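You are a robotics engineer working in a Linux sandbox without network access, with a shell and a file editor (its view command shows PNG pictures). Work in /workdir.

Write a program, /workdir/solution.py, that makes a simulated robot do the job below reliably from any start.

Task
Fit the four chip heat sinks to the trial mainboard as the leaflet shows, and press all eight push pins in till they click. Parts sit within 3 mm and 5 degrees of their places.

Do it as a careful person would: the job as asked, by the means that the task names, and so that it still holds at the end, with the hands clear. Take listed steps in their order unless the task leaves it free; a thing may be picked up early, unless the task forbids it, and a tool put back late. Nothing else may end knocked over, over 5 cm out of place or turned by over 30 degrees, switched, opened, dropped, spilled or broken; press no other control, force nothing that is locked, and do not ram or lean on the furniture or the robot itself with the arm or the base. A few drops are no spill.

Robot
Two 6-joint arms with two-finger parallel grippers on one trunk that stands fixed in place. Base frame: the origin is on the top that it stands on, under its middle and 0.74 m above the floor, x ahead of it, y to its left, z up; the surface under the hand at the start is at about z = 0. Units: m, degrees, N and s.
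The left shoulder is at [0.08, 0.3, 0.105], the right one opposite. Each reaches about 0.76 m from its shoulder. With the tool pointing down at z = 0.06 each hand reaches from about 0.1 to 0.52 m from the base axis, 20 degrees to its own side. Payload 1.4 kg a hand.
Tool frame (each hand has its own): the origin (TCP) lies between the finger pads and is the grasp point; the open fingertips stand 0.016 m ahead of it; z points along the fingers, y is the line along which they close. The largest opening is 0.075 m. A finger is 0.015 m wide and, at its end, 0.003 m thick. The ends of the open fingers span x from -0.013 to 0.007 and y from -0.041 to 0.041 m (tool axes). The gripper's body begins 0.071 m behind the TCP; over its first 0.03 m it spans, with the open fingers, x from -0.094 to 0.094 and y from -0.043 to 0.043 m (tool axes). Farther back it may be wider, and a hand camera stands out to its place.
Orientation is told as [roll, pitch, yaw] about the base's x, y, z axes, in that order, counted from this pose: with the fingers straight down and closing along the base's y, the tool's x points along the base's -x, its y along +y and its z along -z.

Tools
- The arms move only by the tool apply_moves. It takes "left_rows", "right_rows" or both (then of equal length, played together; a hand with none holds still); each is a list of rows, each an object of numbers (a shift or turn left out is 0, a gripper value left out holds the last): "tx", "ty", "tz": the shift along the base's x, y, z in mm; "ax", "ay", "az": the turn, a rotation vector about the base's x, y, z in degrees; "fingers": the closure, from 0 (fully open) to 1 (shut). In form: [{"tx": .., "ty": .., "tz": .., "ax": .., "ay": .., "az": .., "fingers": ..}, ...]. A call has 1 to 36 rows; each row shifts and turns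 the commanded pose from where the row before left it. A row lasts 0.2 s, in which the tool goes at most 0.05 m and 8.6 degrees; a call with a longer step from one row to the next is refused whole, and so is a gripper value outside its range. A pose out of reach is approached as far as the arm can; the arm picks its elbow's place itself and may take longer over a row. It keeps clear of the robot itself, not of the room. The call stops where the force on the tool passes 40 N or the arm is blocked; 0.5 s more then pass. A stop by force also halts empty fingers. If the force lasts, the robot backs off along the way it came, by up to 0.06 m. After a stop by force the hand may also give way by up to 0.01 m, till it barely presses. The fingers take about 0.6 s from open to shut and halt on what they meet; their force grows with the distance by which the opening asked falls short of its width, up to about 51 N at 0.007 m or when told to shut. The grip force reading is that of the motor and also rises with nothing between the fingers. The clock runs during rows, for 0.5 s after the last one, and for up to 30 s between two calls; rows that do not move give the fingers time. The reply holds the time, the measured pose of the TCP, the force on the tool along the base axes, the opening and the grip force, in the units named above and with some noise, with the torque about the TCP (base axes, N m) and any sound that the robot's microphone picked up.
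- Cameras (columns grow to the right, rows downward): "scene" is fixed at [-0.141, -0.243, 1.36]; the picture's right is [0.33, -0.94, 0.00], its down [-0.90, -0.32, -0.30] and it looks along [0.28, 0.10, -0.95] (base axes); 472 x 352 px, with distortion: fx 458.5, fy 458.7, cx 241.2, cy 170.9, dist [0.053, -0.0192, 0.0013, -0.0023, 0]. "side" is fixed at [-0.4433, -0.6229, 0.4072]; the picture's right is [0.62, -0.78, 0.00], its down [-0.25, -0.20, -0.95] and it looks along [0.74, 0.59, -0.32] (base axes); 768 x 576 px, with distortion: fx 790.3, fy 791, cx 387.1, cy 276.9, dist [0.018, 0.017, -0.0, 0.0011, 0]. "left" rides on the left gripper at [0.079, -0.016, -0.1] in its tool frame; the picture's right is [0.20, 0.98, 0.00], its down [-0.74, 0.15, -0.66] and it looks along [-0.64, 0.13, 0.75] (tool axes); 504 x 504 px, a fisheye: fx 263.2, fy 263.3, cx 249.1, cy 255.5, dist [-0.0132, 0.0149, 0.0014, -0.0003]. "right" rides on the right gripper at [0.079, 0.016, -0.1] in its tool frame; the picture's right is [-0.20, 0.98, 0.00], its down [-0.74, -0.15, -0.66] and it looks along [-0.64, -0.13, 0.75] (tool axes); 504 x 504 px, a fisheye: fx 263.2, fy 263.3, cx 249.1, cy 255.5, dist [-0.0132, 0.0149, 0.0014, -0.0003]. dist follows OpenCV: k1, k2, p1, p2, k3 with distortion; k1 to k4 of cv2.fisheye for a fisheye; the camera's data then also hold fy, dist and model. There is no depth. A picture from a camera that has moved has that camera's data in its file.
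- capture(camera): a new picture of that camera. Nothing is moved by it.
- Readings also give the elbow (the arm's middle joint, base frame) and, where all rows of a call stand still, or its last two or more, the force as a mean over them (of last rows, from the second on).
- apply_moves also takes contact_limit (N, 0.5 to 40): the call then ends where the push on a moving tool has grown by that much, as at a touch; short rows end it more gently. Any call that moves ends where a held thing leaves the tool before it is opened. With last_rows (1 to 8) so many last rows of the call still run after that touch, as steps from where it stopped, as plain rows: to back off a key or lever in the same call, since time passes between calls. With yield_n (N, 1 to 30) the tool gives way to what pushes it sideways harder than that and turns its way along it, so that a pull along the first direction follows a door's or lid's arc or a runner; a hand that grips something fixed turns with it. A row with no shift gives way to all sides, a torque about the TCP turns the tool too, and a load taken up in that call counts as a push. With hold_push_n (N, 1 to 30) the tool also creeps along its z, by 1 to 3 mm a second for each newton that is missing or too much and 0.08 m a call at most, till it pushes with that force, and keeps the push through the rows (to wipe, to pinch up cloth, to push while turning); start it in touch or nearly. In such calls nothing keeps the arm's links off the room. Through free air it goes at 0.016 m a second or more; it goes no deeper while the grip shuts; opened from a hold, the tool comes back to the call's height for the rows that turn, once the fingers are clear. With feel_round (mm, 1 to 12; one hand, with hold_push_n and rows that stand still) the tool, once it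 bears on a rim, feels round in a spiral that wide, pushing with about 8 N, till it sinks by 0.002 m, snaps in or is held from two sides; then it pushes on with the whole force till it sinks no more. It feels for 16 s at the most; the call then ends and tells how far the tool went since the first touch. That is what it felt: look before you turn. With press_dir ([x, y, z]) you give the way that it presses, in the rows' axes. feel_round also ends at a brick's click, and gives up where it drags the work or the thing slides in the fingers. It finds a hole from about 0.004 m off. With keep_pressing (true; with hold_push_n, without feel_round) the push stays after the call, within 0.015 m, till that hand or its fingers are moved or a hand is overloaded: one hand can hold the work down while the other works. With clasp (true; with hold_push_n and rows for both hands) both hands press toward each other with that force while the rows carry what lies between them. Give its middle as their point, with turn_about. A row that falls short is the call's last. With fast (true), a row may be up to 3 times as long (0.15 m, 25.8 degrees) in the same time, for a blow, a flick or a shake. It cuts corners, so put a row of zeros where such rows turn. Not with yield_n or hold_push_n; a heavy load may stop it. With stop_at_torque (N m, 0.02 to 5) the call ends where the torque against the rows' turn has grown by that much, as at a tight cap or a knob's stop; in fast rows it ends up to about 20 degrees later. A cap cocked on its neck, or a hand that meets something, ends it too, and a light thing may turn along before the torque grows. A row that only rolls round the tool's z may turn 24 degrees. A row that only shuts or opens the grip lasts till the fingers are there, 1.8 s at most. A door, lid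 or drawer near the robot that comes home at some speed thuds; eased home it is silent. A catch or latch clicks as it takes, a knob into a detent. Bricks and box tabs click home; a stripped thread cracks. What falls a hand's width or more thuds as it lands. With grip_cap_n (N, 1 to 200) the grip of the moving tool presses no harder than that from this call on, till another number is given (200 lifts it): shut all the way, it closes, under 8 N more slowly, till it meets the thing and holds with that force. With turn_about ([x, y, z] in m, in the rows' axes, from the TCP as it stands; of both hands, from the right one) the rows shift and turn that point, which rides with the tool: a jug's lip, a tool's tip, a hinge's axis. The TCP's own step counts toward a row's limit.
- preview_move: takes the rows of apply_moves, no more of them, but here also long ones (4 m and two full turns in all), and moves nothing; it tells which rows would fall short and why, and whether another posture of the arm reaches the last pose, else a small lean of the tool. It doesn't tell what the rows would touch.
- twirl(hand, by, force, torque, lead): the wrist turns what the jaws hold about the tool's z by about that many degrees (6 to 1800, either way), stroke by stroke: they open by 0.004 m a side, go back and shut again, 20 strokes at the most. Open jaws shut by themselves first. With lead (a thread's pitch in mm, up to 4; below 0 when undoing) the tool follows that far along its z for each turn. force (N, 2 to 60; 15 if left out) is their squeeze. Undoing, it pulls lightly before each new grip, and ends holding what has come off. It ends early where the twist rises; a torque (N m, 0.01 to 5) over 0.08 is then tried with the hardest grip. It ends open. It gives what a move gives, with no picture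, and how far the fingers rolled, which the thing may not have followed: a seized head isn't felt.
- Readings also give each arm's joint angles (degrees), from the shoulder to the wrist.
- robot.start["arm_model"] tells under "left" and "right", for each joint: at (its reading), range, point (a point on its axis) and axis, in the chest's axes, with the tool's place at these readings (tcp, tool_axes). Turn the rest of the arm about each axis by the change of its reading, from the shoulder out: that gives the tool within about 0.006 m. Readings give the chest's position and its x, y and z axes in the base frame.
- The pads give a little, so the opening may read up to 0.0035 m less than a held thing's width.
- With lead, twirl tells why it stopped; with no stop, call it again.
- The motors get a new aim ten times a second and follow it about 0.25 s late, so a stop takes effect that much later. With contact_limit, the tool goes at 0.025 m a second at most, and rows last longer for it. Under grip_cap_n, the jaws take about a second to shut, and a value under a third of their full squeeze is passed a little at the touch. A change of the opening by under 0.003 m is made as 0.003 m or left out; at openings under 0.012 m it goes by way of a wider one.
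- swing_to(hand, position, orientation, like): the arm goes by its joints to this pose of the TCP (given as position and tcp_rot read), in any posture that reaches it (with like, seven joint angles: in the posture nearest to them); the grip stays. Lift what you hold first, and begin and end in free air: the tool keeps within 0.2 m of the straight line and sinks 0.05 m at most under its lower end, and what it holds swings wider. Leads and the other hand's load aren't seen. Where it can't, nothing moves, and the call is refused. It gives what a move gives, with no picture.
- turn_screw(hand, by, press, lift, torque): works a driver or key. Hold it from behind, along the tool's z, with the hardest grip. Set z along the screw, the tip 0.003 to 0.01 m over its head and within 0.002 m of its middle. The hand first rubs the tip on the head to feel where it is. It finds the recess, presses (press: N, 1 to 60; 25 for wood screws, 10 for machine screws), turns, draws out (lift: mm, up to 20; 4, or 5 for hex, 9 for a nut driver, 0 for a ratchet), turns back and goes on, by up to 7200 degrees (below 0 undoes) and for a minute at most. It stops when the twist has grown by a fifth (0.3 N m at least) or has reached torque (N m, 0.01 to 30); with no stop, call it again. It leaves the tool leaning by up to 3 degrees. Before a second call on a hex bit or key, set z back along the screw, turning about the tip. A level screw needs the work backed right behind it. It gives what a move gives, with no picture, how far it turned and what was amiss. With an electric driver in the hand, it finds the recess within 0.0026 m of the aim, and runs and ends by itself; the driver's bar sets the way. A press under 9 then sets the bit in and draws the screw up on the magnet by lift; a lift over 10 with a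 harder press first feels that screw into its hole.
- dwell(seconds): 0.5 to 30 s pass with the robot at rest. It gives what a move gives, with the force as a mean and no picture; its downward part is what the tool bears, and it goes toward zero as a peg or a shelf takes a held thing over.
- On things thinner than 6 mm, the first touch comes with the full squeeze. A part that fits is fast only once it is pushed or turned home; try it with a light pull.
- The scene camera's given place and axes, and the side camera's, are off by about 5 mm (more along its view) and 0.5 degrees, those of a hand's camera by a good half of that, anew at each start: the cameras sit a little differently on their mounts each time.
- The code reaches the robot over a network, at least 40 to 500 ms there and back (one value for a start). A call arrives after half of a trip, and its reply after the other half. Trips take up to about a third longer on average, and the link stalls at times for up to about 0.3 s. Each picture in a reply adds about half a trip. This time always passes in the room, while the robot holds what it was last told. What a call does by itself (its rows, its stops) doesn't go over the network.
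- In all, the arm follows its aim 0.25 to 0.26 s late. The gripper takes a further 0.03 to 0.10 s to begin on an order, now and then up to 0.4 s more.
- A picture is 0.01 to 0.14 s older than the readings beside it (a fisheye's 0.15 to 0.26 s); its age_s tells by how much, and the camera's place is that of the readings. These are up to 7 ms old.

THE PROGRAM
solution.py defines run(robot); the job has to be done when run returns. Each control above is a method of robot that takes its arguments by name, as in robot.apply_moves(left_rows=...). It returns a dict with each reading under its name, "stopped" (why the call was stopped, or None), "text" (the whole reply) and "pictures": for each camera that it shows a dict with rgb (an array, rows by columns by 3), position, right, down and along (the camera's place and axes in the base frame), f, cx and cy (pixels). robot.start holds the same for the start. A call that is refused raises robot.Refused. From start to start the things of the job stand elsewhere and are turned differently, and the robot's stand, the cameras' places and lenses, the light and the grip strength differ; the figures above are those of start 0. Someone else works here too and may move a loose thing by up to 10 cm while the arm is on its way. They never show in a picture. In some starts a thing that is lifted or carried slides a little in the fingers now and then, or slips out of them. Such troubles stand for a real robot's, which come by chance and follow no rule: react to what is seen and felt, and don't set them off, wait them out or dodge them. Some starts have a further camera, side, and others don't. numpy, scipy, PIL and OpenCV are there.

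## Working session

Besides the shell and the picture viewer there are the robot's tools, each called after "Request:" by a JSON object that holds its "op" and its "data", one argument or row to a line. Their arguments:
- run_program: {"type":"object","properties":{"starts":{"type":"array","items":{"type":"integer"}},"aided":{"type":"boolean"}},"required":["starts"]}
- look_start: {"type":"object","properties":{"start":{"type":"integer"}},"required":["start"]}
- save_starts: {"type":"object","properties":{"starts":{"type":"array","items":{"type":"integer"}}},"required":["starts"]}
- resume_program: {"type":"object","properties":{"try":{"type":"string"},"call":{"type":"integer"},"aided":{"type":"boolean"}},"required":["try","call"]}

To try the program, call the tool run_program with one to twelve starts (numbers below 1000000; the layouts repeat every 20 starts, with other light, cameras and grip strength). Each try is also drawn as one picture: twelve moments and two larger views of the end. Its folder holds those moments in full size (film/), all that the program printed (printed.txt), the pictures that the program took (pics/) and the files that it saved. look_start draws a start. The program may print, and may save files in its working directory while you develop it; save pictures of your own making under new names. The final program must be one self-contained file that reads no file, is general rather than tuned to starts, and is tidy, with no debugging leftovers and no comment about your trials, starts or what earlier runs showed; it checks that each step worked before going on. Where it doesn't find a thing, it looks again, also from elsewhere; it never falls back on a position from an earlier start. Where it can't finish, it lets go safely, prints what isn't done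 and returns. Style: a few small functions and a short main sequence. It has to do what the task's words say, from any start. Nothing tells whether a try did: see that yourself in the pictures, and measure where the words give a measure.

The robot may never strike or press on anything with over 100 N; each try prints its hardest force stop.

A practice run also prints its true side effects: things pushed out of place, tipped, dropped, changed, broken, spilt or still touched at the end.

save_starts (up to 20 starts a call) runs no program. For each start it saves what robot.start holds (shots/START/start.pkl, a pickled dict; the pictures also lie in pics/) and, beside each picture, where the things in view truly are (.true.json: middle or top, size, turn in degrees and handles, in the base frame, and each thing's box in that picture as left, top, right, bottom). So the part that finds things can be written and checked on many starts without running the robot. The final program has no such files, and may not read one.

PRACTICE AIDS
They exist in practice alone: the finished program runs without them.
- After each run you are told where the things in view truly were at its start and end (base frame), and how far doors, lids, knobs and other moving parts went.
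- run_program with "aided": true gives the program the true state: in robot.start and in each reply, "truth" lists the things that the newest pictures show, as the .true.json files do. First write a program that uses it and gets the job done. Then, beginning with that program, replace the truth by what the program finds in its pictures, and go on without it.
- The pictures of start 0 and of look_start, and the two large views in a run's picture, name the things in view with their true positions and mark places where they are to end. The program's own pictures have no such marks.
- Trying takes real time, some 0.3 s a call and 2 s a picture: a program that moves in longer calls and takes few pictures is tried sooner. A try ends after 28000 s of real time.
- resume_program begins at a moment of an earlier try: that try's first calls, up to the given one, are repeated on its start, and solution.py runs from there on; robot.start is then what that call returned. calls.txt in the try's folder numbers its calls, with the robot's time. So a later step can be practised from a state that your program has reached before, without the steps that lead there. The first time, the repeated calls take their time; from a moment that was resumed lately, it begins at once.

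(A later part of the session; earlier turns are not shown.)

```bash
cd /workdir && wc -l src/*.py && cat build.sh && cat solution.py && ls dev | head -100
```

```text
   97 src/a_geometry.py
  138 src/b_pictures.py
  221 src/c_shapes.py
  236 src/d_arm.py
  230 src/e_bench.py
  120 src/f_calibrate.py
  199 src/g_find.py
  326 src/h_handle.py
  139 src/i_pins.py
   80 src/j_main.py
 1786 total
#!/bin/bash
cd /workdir && cat src/[a-y]_*.py > dev/lib.py
import sys; sys.path.insert(0,'/workdir/dev')
import whole, presslog
def run(robot): presslog.patch(1); whole.go(robot,'067_start69',359)
S.pkl
__pycache__
ba1.py
ba2.py
ba3.py
ba4.py
cl.py
cl.sh
core0.py
cs.sh
exp.py
final.py
final_v1.py
fing.py
kin.py
lib.py
pinset.py
plot.py
presslog.py
probe.npy
rig.py
sh2.py
show.py
sol_whole.py
stage1.py
sub.py
t1.py
t10.py
t11.py
t12.py
t13.py
t14.py
t15.py
t16.py
t17.py
t18.py
t19.py
t2.py
t20.py
t21.py
t22.py
t23.py
t24.py
t25.py
t26.py
t27.py
t28.py
t29.py
t3.py
t30.py
t31.py
t32.py
t33.py
t34.py
t35.py
t36.py
t37.py
t4.py
t40.py
t41.py
t42.py
t43.py
t44.py
t45.py
t46.py
t47.py
t48.py
t49.py
t5.py
t6.py
t7.py
t8.py
t9.py
tap.py
vis.py
which
whole.py
```

```bash
cd /workdir && cat src/a_*.py src/b_*.py
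```

```text
"""Fits four chip heat sinks to a trial mainboard and presses in their eight push pins.

Poses are 4 x 4 matrices in the base frame; most functions also take stacks of them.
"""
import re
from collections import namedtuple
from contextlib import suppress

import cv2
import numpy as np
from scipy import ndimage
from scipy.spatial.transform import Rotation

MM, DEG = 0.001, np.pi / 180
X, Y, Z = np.eye(3)
DOWN = np.diag([-1.0, 1.0, -1.0, 1.0])
SKEW = np.cross(np.eye(3), np.eye(3)[:, None]).reshape(3, 9)


def LOG(*a):
    print(*[round(float(x), 3) if isinstance(x, (float, np.floating)) else x for x in a], file=open("log.txt", "a"))


class Trouble(Exception):
    """A step did not work out."""


# ---------------------------------------------------------------- geometry

def shift(vector):
    m = np.tile(np.eye(4), np.shape(vector)[:-1] + (1, 1))
    m[..., :3, 3] = vector
    return m


def spin(vector):
    """The turn by a rotation vector."""
    vector = np.asarray(vector, float)
    angle = norm(vector)[..., None, None] + 1e-12
    k = (vector @ SKEW).reshape(vector.shape + (3,)) / angle
    m = shift(0 * vector)
    m[..., :3, :3] += np.sin(angle) * k + (1 - np.cos(angle)) * k @ k
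    return m


def twist(x):
    return shift(x[..., :3]) @ spin(x[..., 3:6])


def frame(position, axes):
    m = shift(position)
    m[:3, :3] = Rotation.from_matrix(np.transpose(axes)).as_matrix()
    return m


def flat(x, y, yaw, z=0.0):
    return shift([x, y, z]) @ spin(yaw * Z)


def carry(m, points):
    return np.asarray(points) @ np.swapaxes(m[..., :3, :3], -1, -2) + m[..., None, :3, 3]


def between(a, b):
    """Shift and rotation vector that lead from pose a to pose b."""
    turn = b[..., :3, :3] @ np.swapaxes(a[..., :3, :3], -1, -2)
    vector = Rotation.from_matrix(turn.reshape(-1, 3, 3)).as_rotvec().reshape(turn.shape[:-1])
    return np.concatenate([b[..., :3, 3] - a[..., :3, 3], vector], -1)


def nudged(place, x):
    """The pose shifted, and turned about its own origin, by x along the base's axes."""
    return shift(place[..., :3, 3]) @ twist(x) @ shift(-place[..., :3, 3]) @ place


def norm(v):
    return np.linalg.norm(v, axis=-1)


def unit(v):
    return v / (norm(v)[..., None] + 1e-12)


def inv(m):
    return np.linalg.inv(m)


def grid(*values):
    """All combinations of the values, one a row."""
    return np.stack(np.meshgrid(*values, indexing="ij"), -1).reshape(-1, len(values))


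def linearise(f, x):
    y = f(x)
    return y, np.array([(f(x + 1e-5 * e) - y) / 1e-5 for e in np.eye(len(x))]).T


# ---------------------------------------------------------------- pictures

MAT = np.array([0.62, 0.84, 1.0])  # the colour of the table's mat in white light


def is_mat(rgb, least=1.27):
    r, g, b = np.moveaxis(rgb, -1, 0)
    return (b > least * r) & (g > 1.08 * r) & (b > 1.05 * g) & (b < 1.6 * g) & (b > 55)


def balanced(rgb, casts):
    """The picture without its camera's colour cast; casts gathers what the mat tells of it."""
    mat = rgb[is_mat(rgb, 1.17)]
    if mat.size > 0.1 * rgb.size:
        casts.append(np.percentile(mat / mat[:, 2:], 12, axis=0) / MAT)
    return rgb / np.median(casts or [1], axis=0).astype(np.float32)


class View:
    """A picture with its lens and the pose of its camera."""

    def __init__(self, picture, casts, place=None):
        self.lens = picture
        self.rgb = balanced(cv2.GaussianBlur(picture["rgb"].astype(np.float32), (0, 0), 0.6), casts)
        self.place = camera_pose(picture) if place is None else place
        rows, columns = self.rgb.shape[:2]
        self.open = np.zeros((rows, columns), np.uint8)
        self.open[4:-4, 4:-4] = 1
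        if picture["model"] == "fisheye":
            self.open &= cv2.circle(0 * self.open, (columns // 2, rows // 2), int(0.545 * columns), 1, -1)

    def project(self, points):
        x, y, z = np.moveaxis((points - self.place[:3, 3]) @ self.place[:3, :3], -1, 0)
        lens, k = self.lens, self.lens["dist"]
        if lens["model"] == "fisheye":
            r = np.hypot(x, y) + 1e-12
            t = np.arctan2(r, z)
            s = t * np.polyval([k[3], k[2], k[1], k[0], 1], np.minimum(t * t, 2)) / r
            u, v = x * s, y * s
        else:
            x, y = x / z, y / z
            r = x * x + y * y
            s = np.polyval([k[4], k[1], k[0], 1], np.minimum(r, 2))
            u = x * s + 2 * k[2] * x * y + k[3] * (r + 2 * x * x)
            v = y * s + 2 * k[3] * x * y + k[2] * (r + 2 * y * y)
        return np.stack([lens["f"] * u + lens["cx"], lens["fy"] * v + lens["cy"]], -1)

    def sample(self, uv, image=None):
        image = self.rgb if image is None else image
        return cv2.remap(image, uv.astype(np.float32), None, cv2.INTER_LINEAR)

    def shows(self, uv):
        u, v = np.moveaxis(np.clip(uv, 0, np.array(self.open.shape[::-1]) - 1).astype(int), -1, 0)
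        return self.open[v, u] > 0

    def hide(self, points):
        """Leaves out the part of the picture that a convex body covers."""
        cv2.fillConvexPoly(self.open, cv2.convexHull(self.project(points).round().astype(np.int32)), 0)


def camera_pose(picture):
    return frame(picture["position"], [picture["right"], picture["down"], picture["along"]])


def edge(a, b, outward, colour, n):
    """n rows of point, tangent, outward direction and the step in colour from outside to inside."""
    a, b = np.array(a, float), np.array(b, float)
    points = a + (np.arange(n)[:, None] + 0.5) / n * (b - a)
    return np.c_[points, np.tile(np.r_[unit(b - a), outward, colour], (n, 1))]


def rectangle(centre, size, colour, n, part=0.9):
    half = np.r_[size, 0] / 2
    return np.vstack([edge(centre + half * (s * o - part * t), centre + half * (s * o + part * t), s * o, colour, n)
                      for o, t in ((X, Y), (Y, X)) for s in (-1, 1)])


def circle(centre, radius, colour, n=8):
    angle = np.arange(n) * 2 * np.pi / n
    out = np.c_[np.cos(angle), np.sin(angle), 0 * angle]
    return np.c_[centre + radius * out, np.cross(Z, out), out, np.tile(colour, (n, 1))]


def find_edges(view, edges, place, reach):
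    """Searches across each expected edge; gives the pixels found, the normals and which are real."""
    points = carry(place, edges[:, :3])
    uv = view.project(points)
    along, out = (view.project(points + 1e-4 * edges[:, k:k + 3] @ place[:3, :3].T) - uv for k in (3, 6))
    along = unit(along)
    normal = along[:, ::-1] * [1, -1]
    normal *= np.sign((normal * out).sum(1))[:, None]
    steps = np.arange(-reach - 1, reach + 1.1, 0.5)
    line = uv[:, None] + steps[:, None] * normal[:, None]
    colours = sum(view.sample(line + k * along[:, None]) for k in (-1, 0, 1)) / 3
    profile = (colours * edges[:, None, 9:12]).sum(2)
    fall = (profile[:, :-2] - profile[:, 2:]) / (colours.mean((1, 2))[:, None] + 20)
    fall *= view.shows(line[:, 1:-1])
    k = (fall * (1 - 0.5 * (steps[1:-1] / reach) ** 2))[:, 1:-1].argmax(1) + 1
    a, b, c = (fall[np.arange(len(k)), k + d] for d in (-1, 0, 1))
    offset = steps[k + 1] + 0.5 * np.clip(0.5 * (a - c) / np.minimum(a - 2 * b + c, -1e-6), -1, 1)
    return uv + offset[:, None] * normal, normal, b > 0.03


def fit(views, edges, place, spread, reaches):
    """Finds the x for which a shape at place(x) lies on the edges in the views.

    edges(view, pose) gives the shape's edges, spread how far x may lie from zero, reaches the
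    pixels searched in each round. Gives x, the share of the edges that were found, and x's covariance.
    """
    x, prior = np.zeros(len(spread)), np.diag(np.array(spread, float) ** -2)
    for reach in reaches:
        seen, expected = [], 0
        for view in views:
            rows = edges(view, place(x))
            uv, normal, real = find_edges(view, rows, place(x), reach)
            shown = view.shows(view.project(carry(place(x), rows[:, :3])))
            seen.append((view, rows[real & shown, :3], uv[real & shown], normal[real & shown]))
            expected += max(shown.sum(), len(rows) / 3)

        def misses(x):
            m = place(x)
            return np.concatenate([((v.project(carry(m, p)) - uv) * n).sum(1) for v, p, uv, n in seen])

        for scale in (0.6, 0.3, 0.15):
            r, j = linearise(misses, x)
            weighted = j.T / (1 + (r / (scale * reach + 0.1)) ** 2) / 0.5 ** 2
            x = x - np.linalg.solve(weighted @ j + prior, weighted @ r + prior @ x)
    return x, (np.abs(misses(x)) < 0.8).sum() / expected, inv(weighted @ j + prior)


def fit_camera(views, edges, place, spread, reaches):
    """Fits a shape that stands still in the views; gives its pose in the camera, the share found and the covariance."""
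    camera = views[0].place
    local = inv(camera) @ place
    x, share, covariance = fit(views, edges, lambda x: camera @ twist(x) @ local, np.repeat(spread, 3), reaches)
    return twist(x) @ local, share, covariance
```

```bash
cd /workdir && cat src/c_*.py src/d_*.py
```

```text
# ---------------------------------------------------------------- shapes

CARRIER_TOP, BOARD_TOP, CHIP_TOP = 7.1 * MM, 10.6 * MM, 13.2 * MM
BOARD_SIZE, CARRIER_SIZE = np.array([0.17, 0.24]), np.array([0.2, 0.27])
SINKS = {  # in the leaflet's order: seat on the board, one of the two holes, body
    "black": np.array([[40, 58, 0], [-9, 38, 0], [50, 50, 26]]) * MM,
    "gold": np.array([[42, -60, 0], [4, 33, 0], [40, 40, 18]]) * MM,
    "blue": np.array([[-42, 64, 0], [-2, 31, 0], [36, 36, 24]]) * MM,
    "silver": np.array([[-40, -54, 0], [0, 42, 0], [34, 58, 16]]) * MM,
}
EAR = np.array([12, 19, 2.5]) * MM
TINTS = {"pin": [1.3, -0.35, -0.35], "black": [0, -0.5, -0.5], "gold": [0.7, 0, -0.7], "blue": [-0.6, -0.6, 0.4],
         "silver": [1, 0, -0.6], "rack": [0.4, -0.3, -0.7]}  # how each differs from the mat
HEAD, POINT = 4.5 * MM, 27.5 * MM  # a pin's ends, from the middle of its head
TIP = 15.5 * MM
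FINGER = np.array([  # cross-sections: z, least x, thickness
    [15.5, -8, 2.8], [8, -15.5, 4.1], [0, -23, 5.5], [-12, -34, 7.6], [-30, -53, 15], [-52, -90, 24], [-60, -94, 24]]) * MM
FINGER_FACE = 6 * MM
PINCH = np.array([-2, 0, 11.3]) * MM  # where the fingertips hold a pin's head
SLANT = 30 * DEG  # between an upright pin and the fingers, for the hand to have room beside a sink
SUNK = 11.5 * MM  # how far a fitted pin's point lies under the top of the ear


def box(foot, size):
    return foot + grid([-0.5, 0.5], [-0.5, 0.5], [0, 1]) * size


def all_over(parts):
    """The corners of convex bodies and the points halfway between them."""
    return np.unique(np.vstack([(part[:, None] + part).reshape(-1, 3) / 2 for part in parts]).round(4), axis=0)


def board_parts():
    parts = [box(0, [*CARRIER_SIZE, CARRIER_TOP]), box(0, [*BOARD_SIZE, BOARD_TOP]),
             box([-0.0774, 0.05, 0], [0.01, 0.051, 0.02]), box([0.078, 0, 0], [0.01, 0.021, 0.022])]
    for foot, hole, body in SINKS.values():
        parts += [box(foot, [*body[:2] - 6 * MM, CHIP_TOP])] + [box(foot + s * hole, [0.01, 0.01, CHIP_TOP]) for s in (1, -1)]
        for way in grid([-1, 1], [-1, 1], [0]):
            for wall in (np.array([4, 11, 22]) * MM, np.array([11, 4, 22]) * MM):
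                parts.append(box(foot + way * (body / 2 + 4.5 * MM - wall / 2), wall))
    return parts


def board_edges(view, place):
    rows = [rectangle(Z * BOARD_TOP, BOARD_SIZE, [-0.7, 1, -0.3], 24),
            rectangle(Z * CARRIER_TOP, CARRIER_SIZE + 0.3 * MM, [0.8, 0, -0.6], 12)]
    for seat, hole, body in SINKS.values():
        seat = seat + CHIP_TOP * Z
        rows.append(rectangle(seat, body[:2] - 13.5 * MM, [0.33, 0.33, 0.33], 4, 0.8))
        rows += [circle(seat + s * hole, 2 * MM, [-0.5, -0.5, 0]) for s in (1, -1)]
    return np.vstack(rows)


def finger_edges(view, place):
    corners = np.array([[6, 0, 15.2], [6, 2.8, 15.2], [6, 7.55, -12], [6, 23.35, -50]]) * MM + Y * view.gap / 2
    rows = []
    for side in (1, -1):
        a, b, c, d = corners * [1, side, 1]
        rows += [edge(0.7 * a + 0.3 * b, 0.3 * a + 0.7 * b, Z, [-0.33] * 3, 3),
                 edge(b, c, side * Y, [-0.33] * 3, 14)[1:-1], edge(c, d, side * Y, [-0.33] * 3, 14)[1:-1]]
    return np.vstack(rows)


def hand_parts(gap):
    """The gripper as convex bodies, each given by its corners in the tool frame."""
    parts = []
    for side in (1, -1):
        cuts = [grid([x, FINGER_FACE], side * (gap / 2 + np.array([0, thick])), [z]) for z, x, thick in FINGER]
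        parts += [np.vstack(pair) for pair in zip(cuts, cuts[1:])]
    return parts + [grid([-0.094, 0.008], [-0.046, 0.046], [-0.06, -0.1]),
                    grid([-0.076, -0.012], [-0.032, 0.032], [-0.1, -0.22])]


def head_up(place):
    """Whether it is the pose of a pin that stands on its point."""
    return place[2, 2] < -0.9


def eye_of(view, place):
    return inv(place)[:3] @ view.place[:, 3]


class Sink:
    """A heat sink. Its frame lies in the middle of its underside, with y along the ears."""
    fitted, sure, lies, play = False, 0.35, 0, np.r_[4 * MM, 4 * MM, 2 * MM, np.radians([0.3, 0.3, 8])]

    def __init__(self, kind, place=None):
        self.kind, self.place = kind, place
        seat, hole, self.body = SINKS[kind]
        self.seat = shift(seat + CHIP_TOP * Z)
        self.holes, self.widths = [hole, -hole], self.body[:2]
        self.blocks = [(0 * Z, self.body)] + [(s * (hole - 3.5 * MM * Y), EAR) for s in (1, -1)]
        self.parts = [box(*block) for block in self.blocks]

    def edges(self, view, place):
        eye, rows = eye_of(view, place), []
        for foot, size in self.blocks:
            outline = rectangle(foot, size[:2], TINTS[self.kind], 6, 0.8)
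            outline[:, 2] = size[2] * (((eye - outline[:, :3]) * outline[:, 6:9]).sum(1) < 0)
            rows.append(outline[(size is self.body) | (np.abs(outline[:, 1]) > self.body[1] / 2 + MM)])
        for corner in grid([-0.5, 0.5], [-0.5, 0.5], [0]) * self.body:
            away = np.sign(corner) * ((eye - corner) * corner < 0)
            if norm(away) == 1:
                rows.append(edge(corner, corner + self.body * Z, away, TINTS[self.kind], 6))
        rows = np.vstack(rows + [circle(hole + EAR * Z, 2 * MM, [-0.4] * 3) for hole in self.holes])
        rays = rows[:, None, :3] + unit(eye - rows[:, :3])[:, None] * np.arange(2, 40, 2)[:, None] * MM
        return rows[~(np.abs(rays - self.body * Z / 2) < self.body / 2).all(-1).any(-1)]

    def marks(self):
        """Pairs of points, one on the part and one beside it, in groups that all have to show."""
        rims = [rectangle(foot + size * Z, size[:2], Z, 3, 0.8) for foot, size in self.blocks]
        ears = np.vstack(rims[1:])
        return [(rim[:, :3] - width * rim[:, 6:9], rim[:, :3] + width * rim[:, 6:9])
                for rim, width in ((rims[0], 5 * MM), (ears[np.abs(ears[:, 1]) > self.body[1] / 2 + MM], 3 * MM))]

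    def guesses(self, spot):
        tried = grid(*[np.arange(-12, 13, 4) * MM] * 2, [0], [0], [0], np.arange(0, 180, 7.5) * DEG)
        return shift(spot) @ twist(tried)

    def grasps(self):
        """Tool poses in the part's own frame, with the opening for each and a mark for its hold."""
        yaw, tilt, aside, spare = grid(np.radians([0, 90, 180, 270]), np.radians([-38, -30, -20, -10, 0, 10, 20, 30, 38]),
                                       [0, -8, 8], [7, 14]).T
        height = 5 + 4 * np.abs(tilt) + 3 * (tilt < -35 * DEG)
        tips = spin(np.outer(yaw, Z)) @ shift(np.c_[aside, 0 * yaw, height] * MM) @ spin(np.outer(-tilt, Y))
        over_ears = np.abs(np.cos(yaw)) > 0.5
        marks = -np.abs(tilt) - 0.3 * over_ears - 0.8 * (spare < 9) - 0.6 * (aside != 0)
        return tips @ DOWN @ shift(-TIP * Z), self.body[1 * over_ears] + spare * MM, marks

    def lying(self):
        """The pose in which the held part is laid on the table, but for its place and heading."""
        return np.eye(4)

    def rest(self, place):
        """The pose in which the part is taken from a place: upright, and not under the table."""
        x, y, z = place[:3, 3]
        return flat(x, y, np.arctan2(place[1, 0], place[0, 0]), z * (z > 4 * MM))


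class Rack(Sink):
    """The empty rack for pins that is screwed to the table; like a sink, it is a block with flat ears."""
    kind, holes, body = "rack", [], np.array([66, 124, 18]) * MM
    blocks = [(0 * Z, body), (0 * Z, np.array([66, 146, 2]) * MM)]
    parts = [box(*block) for block in blocks]

    def __init__(self, place):
        self.place = place


class Pin:
    """A push pin. Its frame lies in the middle of its head, with z toward its point."""
    kind, fitted, sure, play = "pin", False, 0.72, np.r_[[3 * MM] * 3, [10 * DEG] * 3]
    widths, lies = np.array([10 * MM, HEAD + POINT]), 5.2 * MM
    parts = [box(z * MM * Z, np.array(size) * MM) for z, size in ((-4.5, [9, 9, 9]), (4.5, [7, 7, 12]), (16.5, [3, 3, 11]))]

    def __init__(self, place=None):
        self.place = place

    def edges(self, view, place, white=TINTS["pin"]):
        eye = eye_of(view, place)
        side = unit(np.cross(Z, eye))
        rows = [edge(MM * (a * Z + s * ra * side), MM * (b * Z + s * rb * side), s * side, white, n)
                for s in (1, -1) for a, ra, b, rb, n in ((-4, 5, 4, 5, 5), (18, 1.6, 24.5, 1.6, 5), (24.5, 1.6, 27, 0.7, 1))]
        rim = circle(-HEAD * Z, 5 * MM, white, 24)
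        rim = rim[rim[:, 6:9] @ unit(eye * [1, 1, 0]) * np.sign(eye[2]) > 0.4]
        rim[:, 6:9] -= Z
        return np.vstack(rows + [rim, edge(0.027 * Z - 0.3 * MM * side, 0.027 * Z + 0.3 * MM * side, Z, white, 2)])

    def held_edges(self, view, place):
        """In the fingers' shade the pin is not bright, but it is still less blue than the table."""
        pale, eye = [0.9, 0, -0.9], eye_of(view, place) - 16 * MM * Z
        rows = self.edges(view, place, pale)[[*range(5, 11), *range(16, 22), *range(-11, 0)]]
        rows[-2:, 2] = POINT - MM
        washer = circle(16 * MM * Z, 3.7 * MM, pale, 24)
        facing = washer[:, 6:9] @ unit(eye * [1, 1, 0]) * -np.sign(eye[2])
        washer[:, 6:9] += Z
        return np.vstack([rows] + 2 * [washer[(facing > 0.3) & (facing < 0.83)]])

    def marks(self):
        head = np.array([[1, 0, 0.5], [1, 0, -0.5], [-1, 0, 0.5], [-1, 0, -0.5], [0, 0, -1.1], [0, 0, 1.1]]) * MM
        shaft = grid([-1, 1], [0], [8, 12, 15.5, 19, 22, 25]) * MM
        return [(2.5 * head, 7.5 * head), (shaft * [0, 0, 1], shaft * [5.5, 0, 1])]

    def guesses(self, spot):
        tried = grid(*[[-1.5 * MM, 1.5 * MM]] * 2, [4 * MM, 8 * MM], [0], [0], np.arange(0, 360, 7.5) * DEG)
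        return (shift(spot) @ twist(tried)[:, None] @ spin(np.radians([[80], [97], [115]]) * X)).reshape(-1, 4, 4)

    def grasps(self):
        """Tool poses in the part's own frame, with the opening for each and a mark for its hold."""
        angle, roll, depth, gap = grid(np.radians([-115, -100, -85, -70, -55, 45, 55, 70, 85, 100, 115]),
                                       np.radians([-36, -24, -12, 0, 12, 24, 36]), [0, 1.2, 2.4], [15, 20]).T
        poses = spin(np.outer(roll + np.pi * (angle < 0), Z)) @ spin(np.outer(-angle, Y)) @ shift(np.outer(depth, -MM * Z) - PINCH)
        across = poses, gap * MM, -np.abs(roll) - 0.7 * np.abs(np.abs(angle) - 80 * DEG) - 0.4 * depth - 0.6 * (gap < 18)
        return tuple(map(np.concatenate, zip(across, self.grasps_by_ends(), self.grasps_upright())))

    def grasps_by_ends(self):
        """The same for a pin with no room at its sides; it lies with its point lower than its head."""
        way, level, lean, aside, depth = grid([-1, 1], np.radians([0, 6]), np.radians([-30, -20, -10, -4, 0, 4, 10, 20, 30]),
                                              [-4, 0, 3, 9], [1.2, 2.4]).T
        poses = spin(np.outer(level, Y)) @ spin(np.outer(lean, Z)) @ spin(np.outer(way, 90 * DEG * X)) @ spin(-90 * DEG * Y)
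        poses = shift((POINT - HEAD) / 2 * Z) @ poses @ shift(-np.c_[aside, 0 * way, depth] * MM - PINCH)
        return poses, 0 * way + HEAD + POINT + 8 * MM, -1.5 - np.abs(lean) - 0.1 * np.abs(aside) - 0.4 * depth

    def grasps_upright(self):
        """The same for a pin that stands in a hole."""
        heading = np.arange(0, 360, 15) * DEG
        return spin(np.outer(heading, Z)) @ spin(-SLANT * Y) @ shift(-PINCH), 0 * heading + 20 * MM, 0 * heading

    def lying(self):
        """The pose in which the held part is laid on the table, but for its place and heading."""
        x, y, z = self.held[2, :3]
        pitch = min(85 * DEG, np.arccos(z) + 35 * DEG)
        return shift(max(self.lies, 0.03 * np.cos(pitch)) * Z) @ spin((np.pi - pitch) * Y) @ spin(-np.arctan2(y, x) * Z)

    def rest(self, place):
        """The pose in which the part is taken from a place: with its x upward, and not under the table."""
        if head_up(place):
            return place
        axis = place[:3, 2]
        side = unit(np.cross(axis, Z))
        return frame(np.maximum(place[:3, 3], [-1, -1, self.lies]), [np.cross(side, axis), side, axis])
# ---------------------------------------------------------------- arms

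JOINTS = [0, 1, 3, 4, 5, 6]
BACKLASH = np.array([0.15, 0.03, 0.02, 0.02, 0.08, 0.05]) * DEG
SAG = np.array([0, 0.045, 0.16, 0.16, 0.4, 0]) * DEG
LEAD = np.array([[-0.2, -0.85, -0.6, -0.25, -0.4, -0.35], [0.2, 0.25, 0.5, 0.5, 0.3, 0.3]]) * DEG
SCATTER = np.array([0.1, 0.16, 0.2, 0.16, 0.14, 0.15]) * DEG
GIVE = 1 / np.array([80, 80, 80, 10, 10, 10]) + SAG  # of the joints, per newton metre
JOINT_SETS = grid(*[[0, 1]] * 6)
STILL, ROW = [{"tx": 0.0}], {"tx": MM, "ty": MM, "tz": MM, "ax": DEG, "ay": DEG, "az": DEG}


def row_of(step):
    return dict(zip(ROW, (step / list(ROW.values())).tolist()))


class Arm:
    """One arm. Its q are the true angles of the links, which differ from those of the motors."""

    def __init__(self, robot, hand):
        model, chest = robot.start["arm_model"][hand], np.array(robot.start["chest position"])
        self.robot, self.hand = robot, hand
        self.side = 1 if hand == "left" else -1
        self.zero = np.radians(model["at"])[JOINTS]
        self.limits = np.radians(model["range"])[JOINTS].T
        self.pivots = np.array(model["point"])[JOINTS] + chest
        self.axes = unit(np.array(model["axis"])[JOINTS])
        self.zero_tool = frame(model["tcp"] + chest, model["tool_axes"])
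        self.load, self.clicks, self.aim_known, self.casts = None, 0, True, []
        self.errors = np.zeros(24)  # six each: joint offsets, joint sag, camera mount, base
        self.lead, self.slack, self.motors = LEAD.copy(), np.zeros(6), self.zero
        self.read(robot.start)
        self.aim = self.told
        self.given_mount = inv(self.told) @ camera_pose(robot.start["pictures"][hand])

    def chain(self, q):
        """The tool's pose, its Jacobian and the places of the joints."""
        m, pivots, axes = self.base, [], []
        turns = shift(self.pivots) @ spin((q - self.zero)[..., None] * self.axes) @ shift(-self.pivots)
        for k in range(6):
            m = m @ turns[..., k, :, :]
            pivots.append(m[..., :3, :3] @ self.pivots[k] + m[..., :3, 3])
            axes.append(m[..., :3, :3] @ self.axes[k])
        m, pivots, axes = m @ self.zero_tool, np.stack(pivots, -2), np.stack(axes, -2)
        jacobian = np.concatenate([np.cross(axes, m[..., None, :3, 3] - pivots), axes], -1)
        return m, np.swapaxes(jacobian, -1, -2), pivots

    def solve(self, goal, near=None):
        """Joint angles for tool poses; NaN where there are none."""
        q = np.zeros(goal.shape[:-2] + (6,)) + (self.zero if near is None else near)
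        if near is None:
            out = goal[..., :3, 3] - self.pivots[0]
            q[..., 0] = self.axes[0, 2] * np.arctan2(out[..., 1], out[..., 0])
        for _ in range(18):
            tool, j, _ = self.chain(q)
            miss, jt = between(tool, goal), np.swapaxes(j, -1, -2)
            if norm(miss).max() < 1e-6:
                break
            step = np.linalg.solve(jt @ j + 1e-5 * np.eye(6), jt @ miss[..., None])[..., 0]
            q += step / np.maximum(1, np.abs(step).max(-1, keepdims=True) / 0.5)
        return np.where(norm(miss)[..., None] < 1e-4, q, np.nan)

    def bend(self, q):
        """By how much the links stand off their motors: fixed offsets and the sag under their weight."""
        tool, j, p = self.chain(q)
        centres = np.stack([(p[..., 1, :] + p[..., 2, :]) / 2, (p[..., 2, :] + p[..., 3, :]) / 2, p[..., 4, :],
                            (tool @ [-0.044, 0, -0.09, 1])[..., :3]], -2)
        weights = 9.81 * np.array([1, 1, 0.45, 0.9]) * (np.arange(6)[:, None] <= [1, 2, 3, 5])
        levers = weights @ centres - weights.sum(1)[:, None] * p
        torque = j[..., 4, :] * levers[..., 0] - j[..., 3, :] * levers[..., 1]
        return self.errors[:6] + (SAG + self.errors[6:12]) * torque

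    def margin(self, q):
        """How far the joints stay from their stops, which come the earlier the more a link stands off its motor."""
        return np.nan_to_num((np.minimum(q - self.limits[0], self.limits[1] - q) - np.abs(self.errors[:6])).min(-1), nan=-1)

    @property
    def q(self):
        return self.motors - self.slack + self.bend(self.motors)

    @property
    def tool(self):
        return self.chain(self.q)[0]

    @property
    def mount(self):
        return self.given_mount @ twist(self.errors[12:18])

    @property
    def base(self):
        return shift(self.pivots[0]) @ twist(self.errors[18:]) @ shift(-self.pivots[0])

    def body(self, gap):
        """Points all over the gripper and its camera, in the tool frame."""
        return all_over(hand_parts(gap) + [self.mount[:3, 3] + grid(*[[-0.016, 0.016]] * 3)])

    def laden(self):
        """The same for the gripper as it stands, with what it holds."""
        held = all_over(carry(self.load.held, self.load.parts)) if self.load else np.zeros((0, 3))
        return np.vstack([self.body(self.gap), held])

    def read(self, reply):
        turn = Rotation.from_euler("xyz", reply[self.hand + "_tcp_rot"], degrees=True)
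        self.told = shift(reply[self.hand + "_position"]) @ spin(turn.as_rotvec()) @ DOWN
        rounded = np.radians(reply[self.hand + "_joint angles"])[JOINTS]
        motors = self.solve(self.base @ self.told, rounded)
        motors = motors if np.abs(motors - rounded).max() < DEG else rounded
        self.slack = np.clip(self.slack + motors - self.motors, -BACKLASH, BACKLASH)
        self.motors, self.gap, self.reply = motors, reply[self.hand + "_finger_gap"], reply

    def play(self, rows, **options):
        """Plays the rows and keeps track of the commanded pose; tells whether all went through."""
        for k in range(0, len(rows), 36):
            self.read(self.robot.apply_moves(**{self.hand + "_rows": rows[k:k + 36]}, **options))
            self.clicks += "snap" in self.reply["text"] or "click" in self.reply["text"].partition("heard:")[2]
            short = re.search(r"out of reach.*?row (\d+)", self.reply["text"])
            for row in rows[k:k + (int(short[1]) - 1 if short else 36)]:
                self.aim = nudged(self.aim, np.array([row.get(key, 0) * size for key, size in ROW.items()]))
            if self.reply["stopped"] or (not options and norm((self.aim - self.told)[:3, 3]) > 0.05):
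                self.aim, short = self.told, True
            if short:
                self.aim_known = False
                return False
        return True

    def aims_for(self, path, lead):
        """The motors' angles along a path, and the poses to command for them, beginning with the present one."""
        aims = path - self.bend(path - self.errors[:6]) + lead
        return aims, np.concatenate([[self.aim], inv(self.base) @ self.chain(np.clip(aims, *self.limits))[0]])

    def may_reach(self, above, goal, spare):
        """Asks whether the robot, which keeps clear of itself, would go from that posture down to the pose and round it."""
        q = self.solve(shift(spare * (np.array([X, Y, -X, -Y]) - Z)) @ goal, above)
        if np.isnan(q).any():
            return False
        poses = self.aims_for(np.vstack([np.linspace(self.q, above, 12)[1:], q]), self.lead.mean(0))[1]
        reply = self.robot.preview_move(**{self.hand + "_rows": list(map(row_of, between(poses[:-1], poses[1:])))})
        short = reply.get(self.hand + " hand would fall short", "").partition("(")[0]
        return not any(str(row) in short for row in range(11, 16))

    def follow(self, path, rest=2, **options):
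        """Moves through joint angles, aiming ahead of each joint by what its friction will hold back."""
        path = np.vstack([self.q, path])
        moves = np.diff(path, axis=0)
        ways = np.sign(moves) * (np.abs(moves) > 1e-6) * (np.ptp(path, axis=0) > 0.03 * DEG)
        lead = np.where(ways == 0, self.lead.mean(0) + self.slack,
                        np.where(ways > 0, self.lead[1] + BACKLASH, self.lead[0] - BACKLASH))
        aims, poses = self.aims_for(path[1:], lead)
        rows = []
        for step in between(poses[:-1], poses[1:]):
            n = int(max(norm(step[:3]) / (48 * MM), norm(step[3:]) / (8.4 * DEG))) + 1
            rows += [row_of(step / n)] * n
        before, done = self.motors, self.play(rows + STILL * rest, **options)
        for k in np.flatnonzero((self.aim_known and not options) & (ways[-1] * (self.motors - before) > 0.25 * DEG)):
            way = int(ways[-1, k] > 0)
            self.lead[way, k] += 0.2 * np.clip(aims[-1, k] - self.motors[k] - self.lead[way, k], -0.4 * DEG, 0.4 * DEG)
        self.lead = np.clip(self.lead, LEAD - 0.4 * DEG, LEAD + 0.4 * DEG)
        return done

    def anchor(self):
        """A stop, or a move that the robot cuts short, shifts its aim; a move by the joints sets it anew."""
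        turn = Rotation.from_matrix((self.aim @ DOWN)[:3, :3]).as_euler("xyz", degrees=True)
        with suppress(self.robot.Refused):
            before = self.told
            self.read(self.robot.swing_to(hand=self.hand, position=self.aim[:3, 3].tolist(), orientation=turn.tolist(),
                                          like=self.reply[self.hand + "_joint angles"]))
            if norm(between(before, self.told)[:3]) > 1.5 * MM: LOG("anchor", self.aim_known, between(before, self.told) / np.repeat([MM, DEG], 3))
            self.aim_known = True

    def glide(self, goal, pace=8 * MM, **options):
        """Moves the tool along a straight line."""
        step = between(self.tool, goal)
        n = int(max(norm(step[:3]) / pace, norm(step[3:]) / (3 * DEG))) + 1
        path = self.solve(nudged(self.tool, np.linspace(step / n, step, n)), self.q)
        if self.margin(path).min() < -0.5 * DEG or not (self.follow(path, **options) or options):
            raise Trouble(f"the {self.hand} arm cannot go straight there")

    def rise(self, height):
        """Lifts the tool straight up to a height, or as far as the joints allow."""
        lift = height - self.tool[2, 3]
        path = self.solve(shift(np.outer(np.linspace(0, lift, int(abs(lift) / (8 * MM)) + 2)[1:], Z)) @ self.tool, self.q)
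        path = path[np.cumprod(self.margin(path) > -0.5 * DEG) > 0]
        if lift > 0 and len(path):
            self.follow(path)

    def jacobian(self, q, point):
        tool, j, _ = self.chain(q)
        return np.vstack([j[:3] + np.cross(j[3:].T, tool[:3, :3] @ point).T, j[3:]])

    def settle(self, goal, point=TIP * Z, within=0.45 * MM, tries=8):
        """Brings a point of the tool exactly over its place, moving as few joints as will do."""
        owed, weights = np.zeros(6), np.array([1, 1, 0.3, 0.025, 0.025, 0.025])
        for _ in range(tries):
            miss = between(self.tool @ shift(point), goal @ shift(point)) * weights
            if norm(miss[:3]) < within and norm(miss[3:]) < 1.5 * within:
                return True
            j = weights[:, None] * self.jacobian(self.q, point) * JOINT_SETS[:, None]
            steps = np.linalg.pinv(j) @ miss
            cost = norm((j @ steps[..., None])[..., 0] - miss) ** 2 + 0.5 * ((j * SCATTER) ** 2).sum((1, 2))
            step = steps[1 + cost[1:].argmin()]
            aim = self.q + step + 0.5 * owed * (owed * step > 1e-9)
            if not self.follow([aim]):
                raise Trouble(f"the {self.hand} arm was stopped while lining up")
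            owed = np.clip(aim - self.q, -0.5 * DEG, 0.5 * DEG)
        return False

    def press(self, goal, point, force):
        """Aims each soft joint so far beyond the pose that a point of the tool presses straight down."""
        q = self.solve(goal, self.q)
        if np.isnan(q).any():
            raise Trouble(f"the {self.hand} arm cannot press there")
        self.follow([q - force * GIVE * self.jacobian(q, point)[2]], contact_limit=25)

    def off(self, goal, point=TIP * Z):
        """Where a point of the tool stands, counted from its place at the goal."""
        return carry(self.tool, [point])[0] - carry(goal, [point])[0]

    def holds(self):
        return bool(self.load) and (np.abs(self.gap + 1.5 * MM - self.load.widths) < 3 * MM).any()

    def grip(self, gap, force=200):
        self.play([{"fingers": float(np.clip(1 - gap / 0.075, 0, 1))}] + STILL, grip_cap_n=force)

    def look(self):
        view = View(self.robot.capture(camera=self.hand)["pictures"][self.hand], self.casts, self.tool @ self.mount)
        view.gap, view.arm, view.motors, view.slack = self.gap, self, self.motors, self.slack
        return view


def hide_fingers(view):
    tool = view.place @ inv(view.arm.mount)
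    for part in hand_parts(view.gap):
        view.hide(carry(tool, part + 0.7 * MM * np.sign(part - part.mean(0))))
    return view
```

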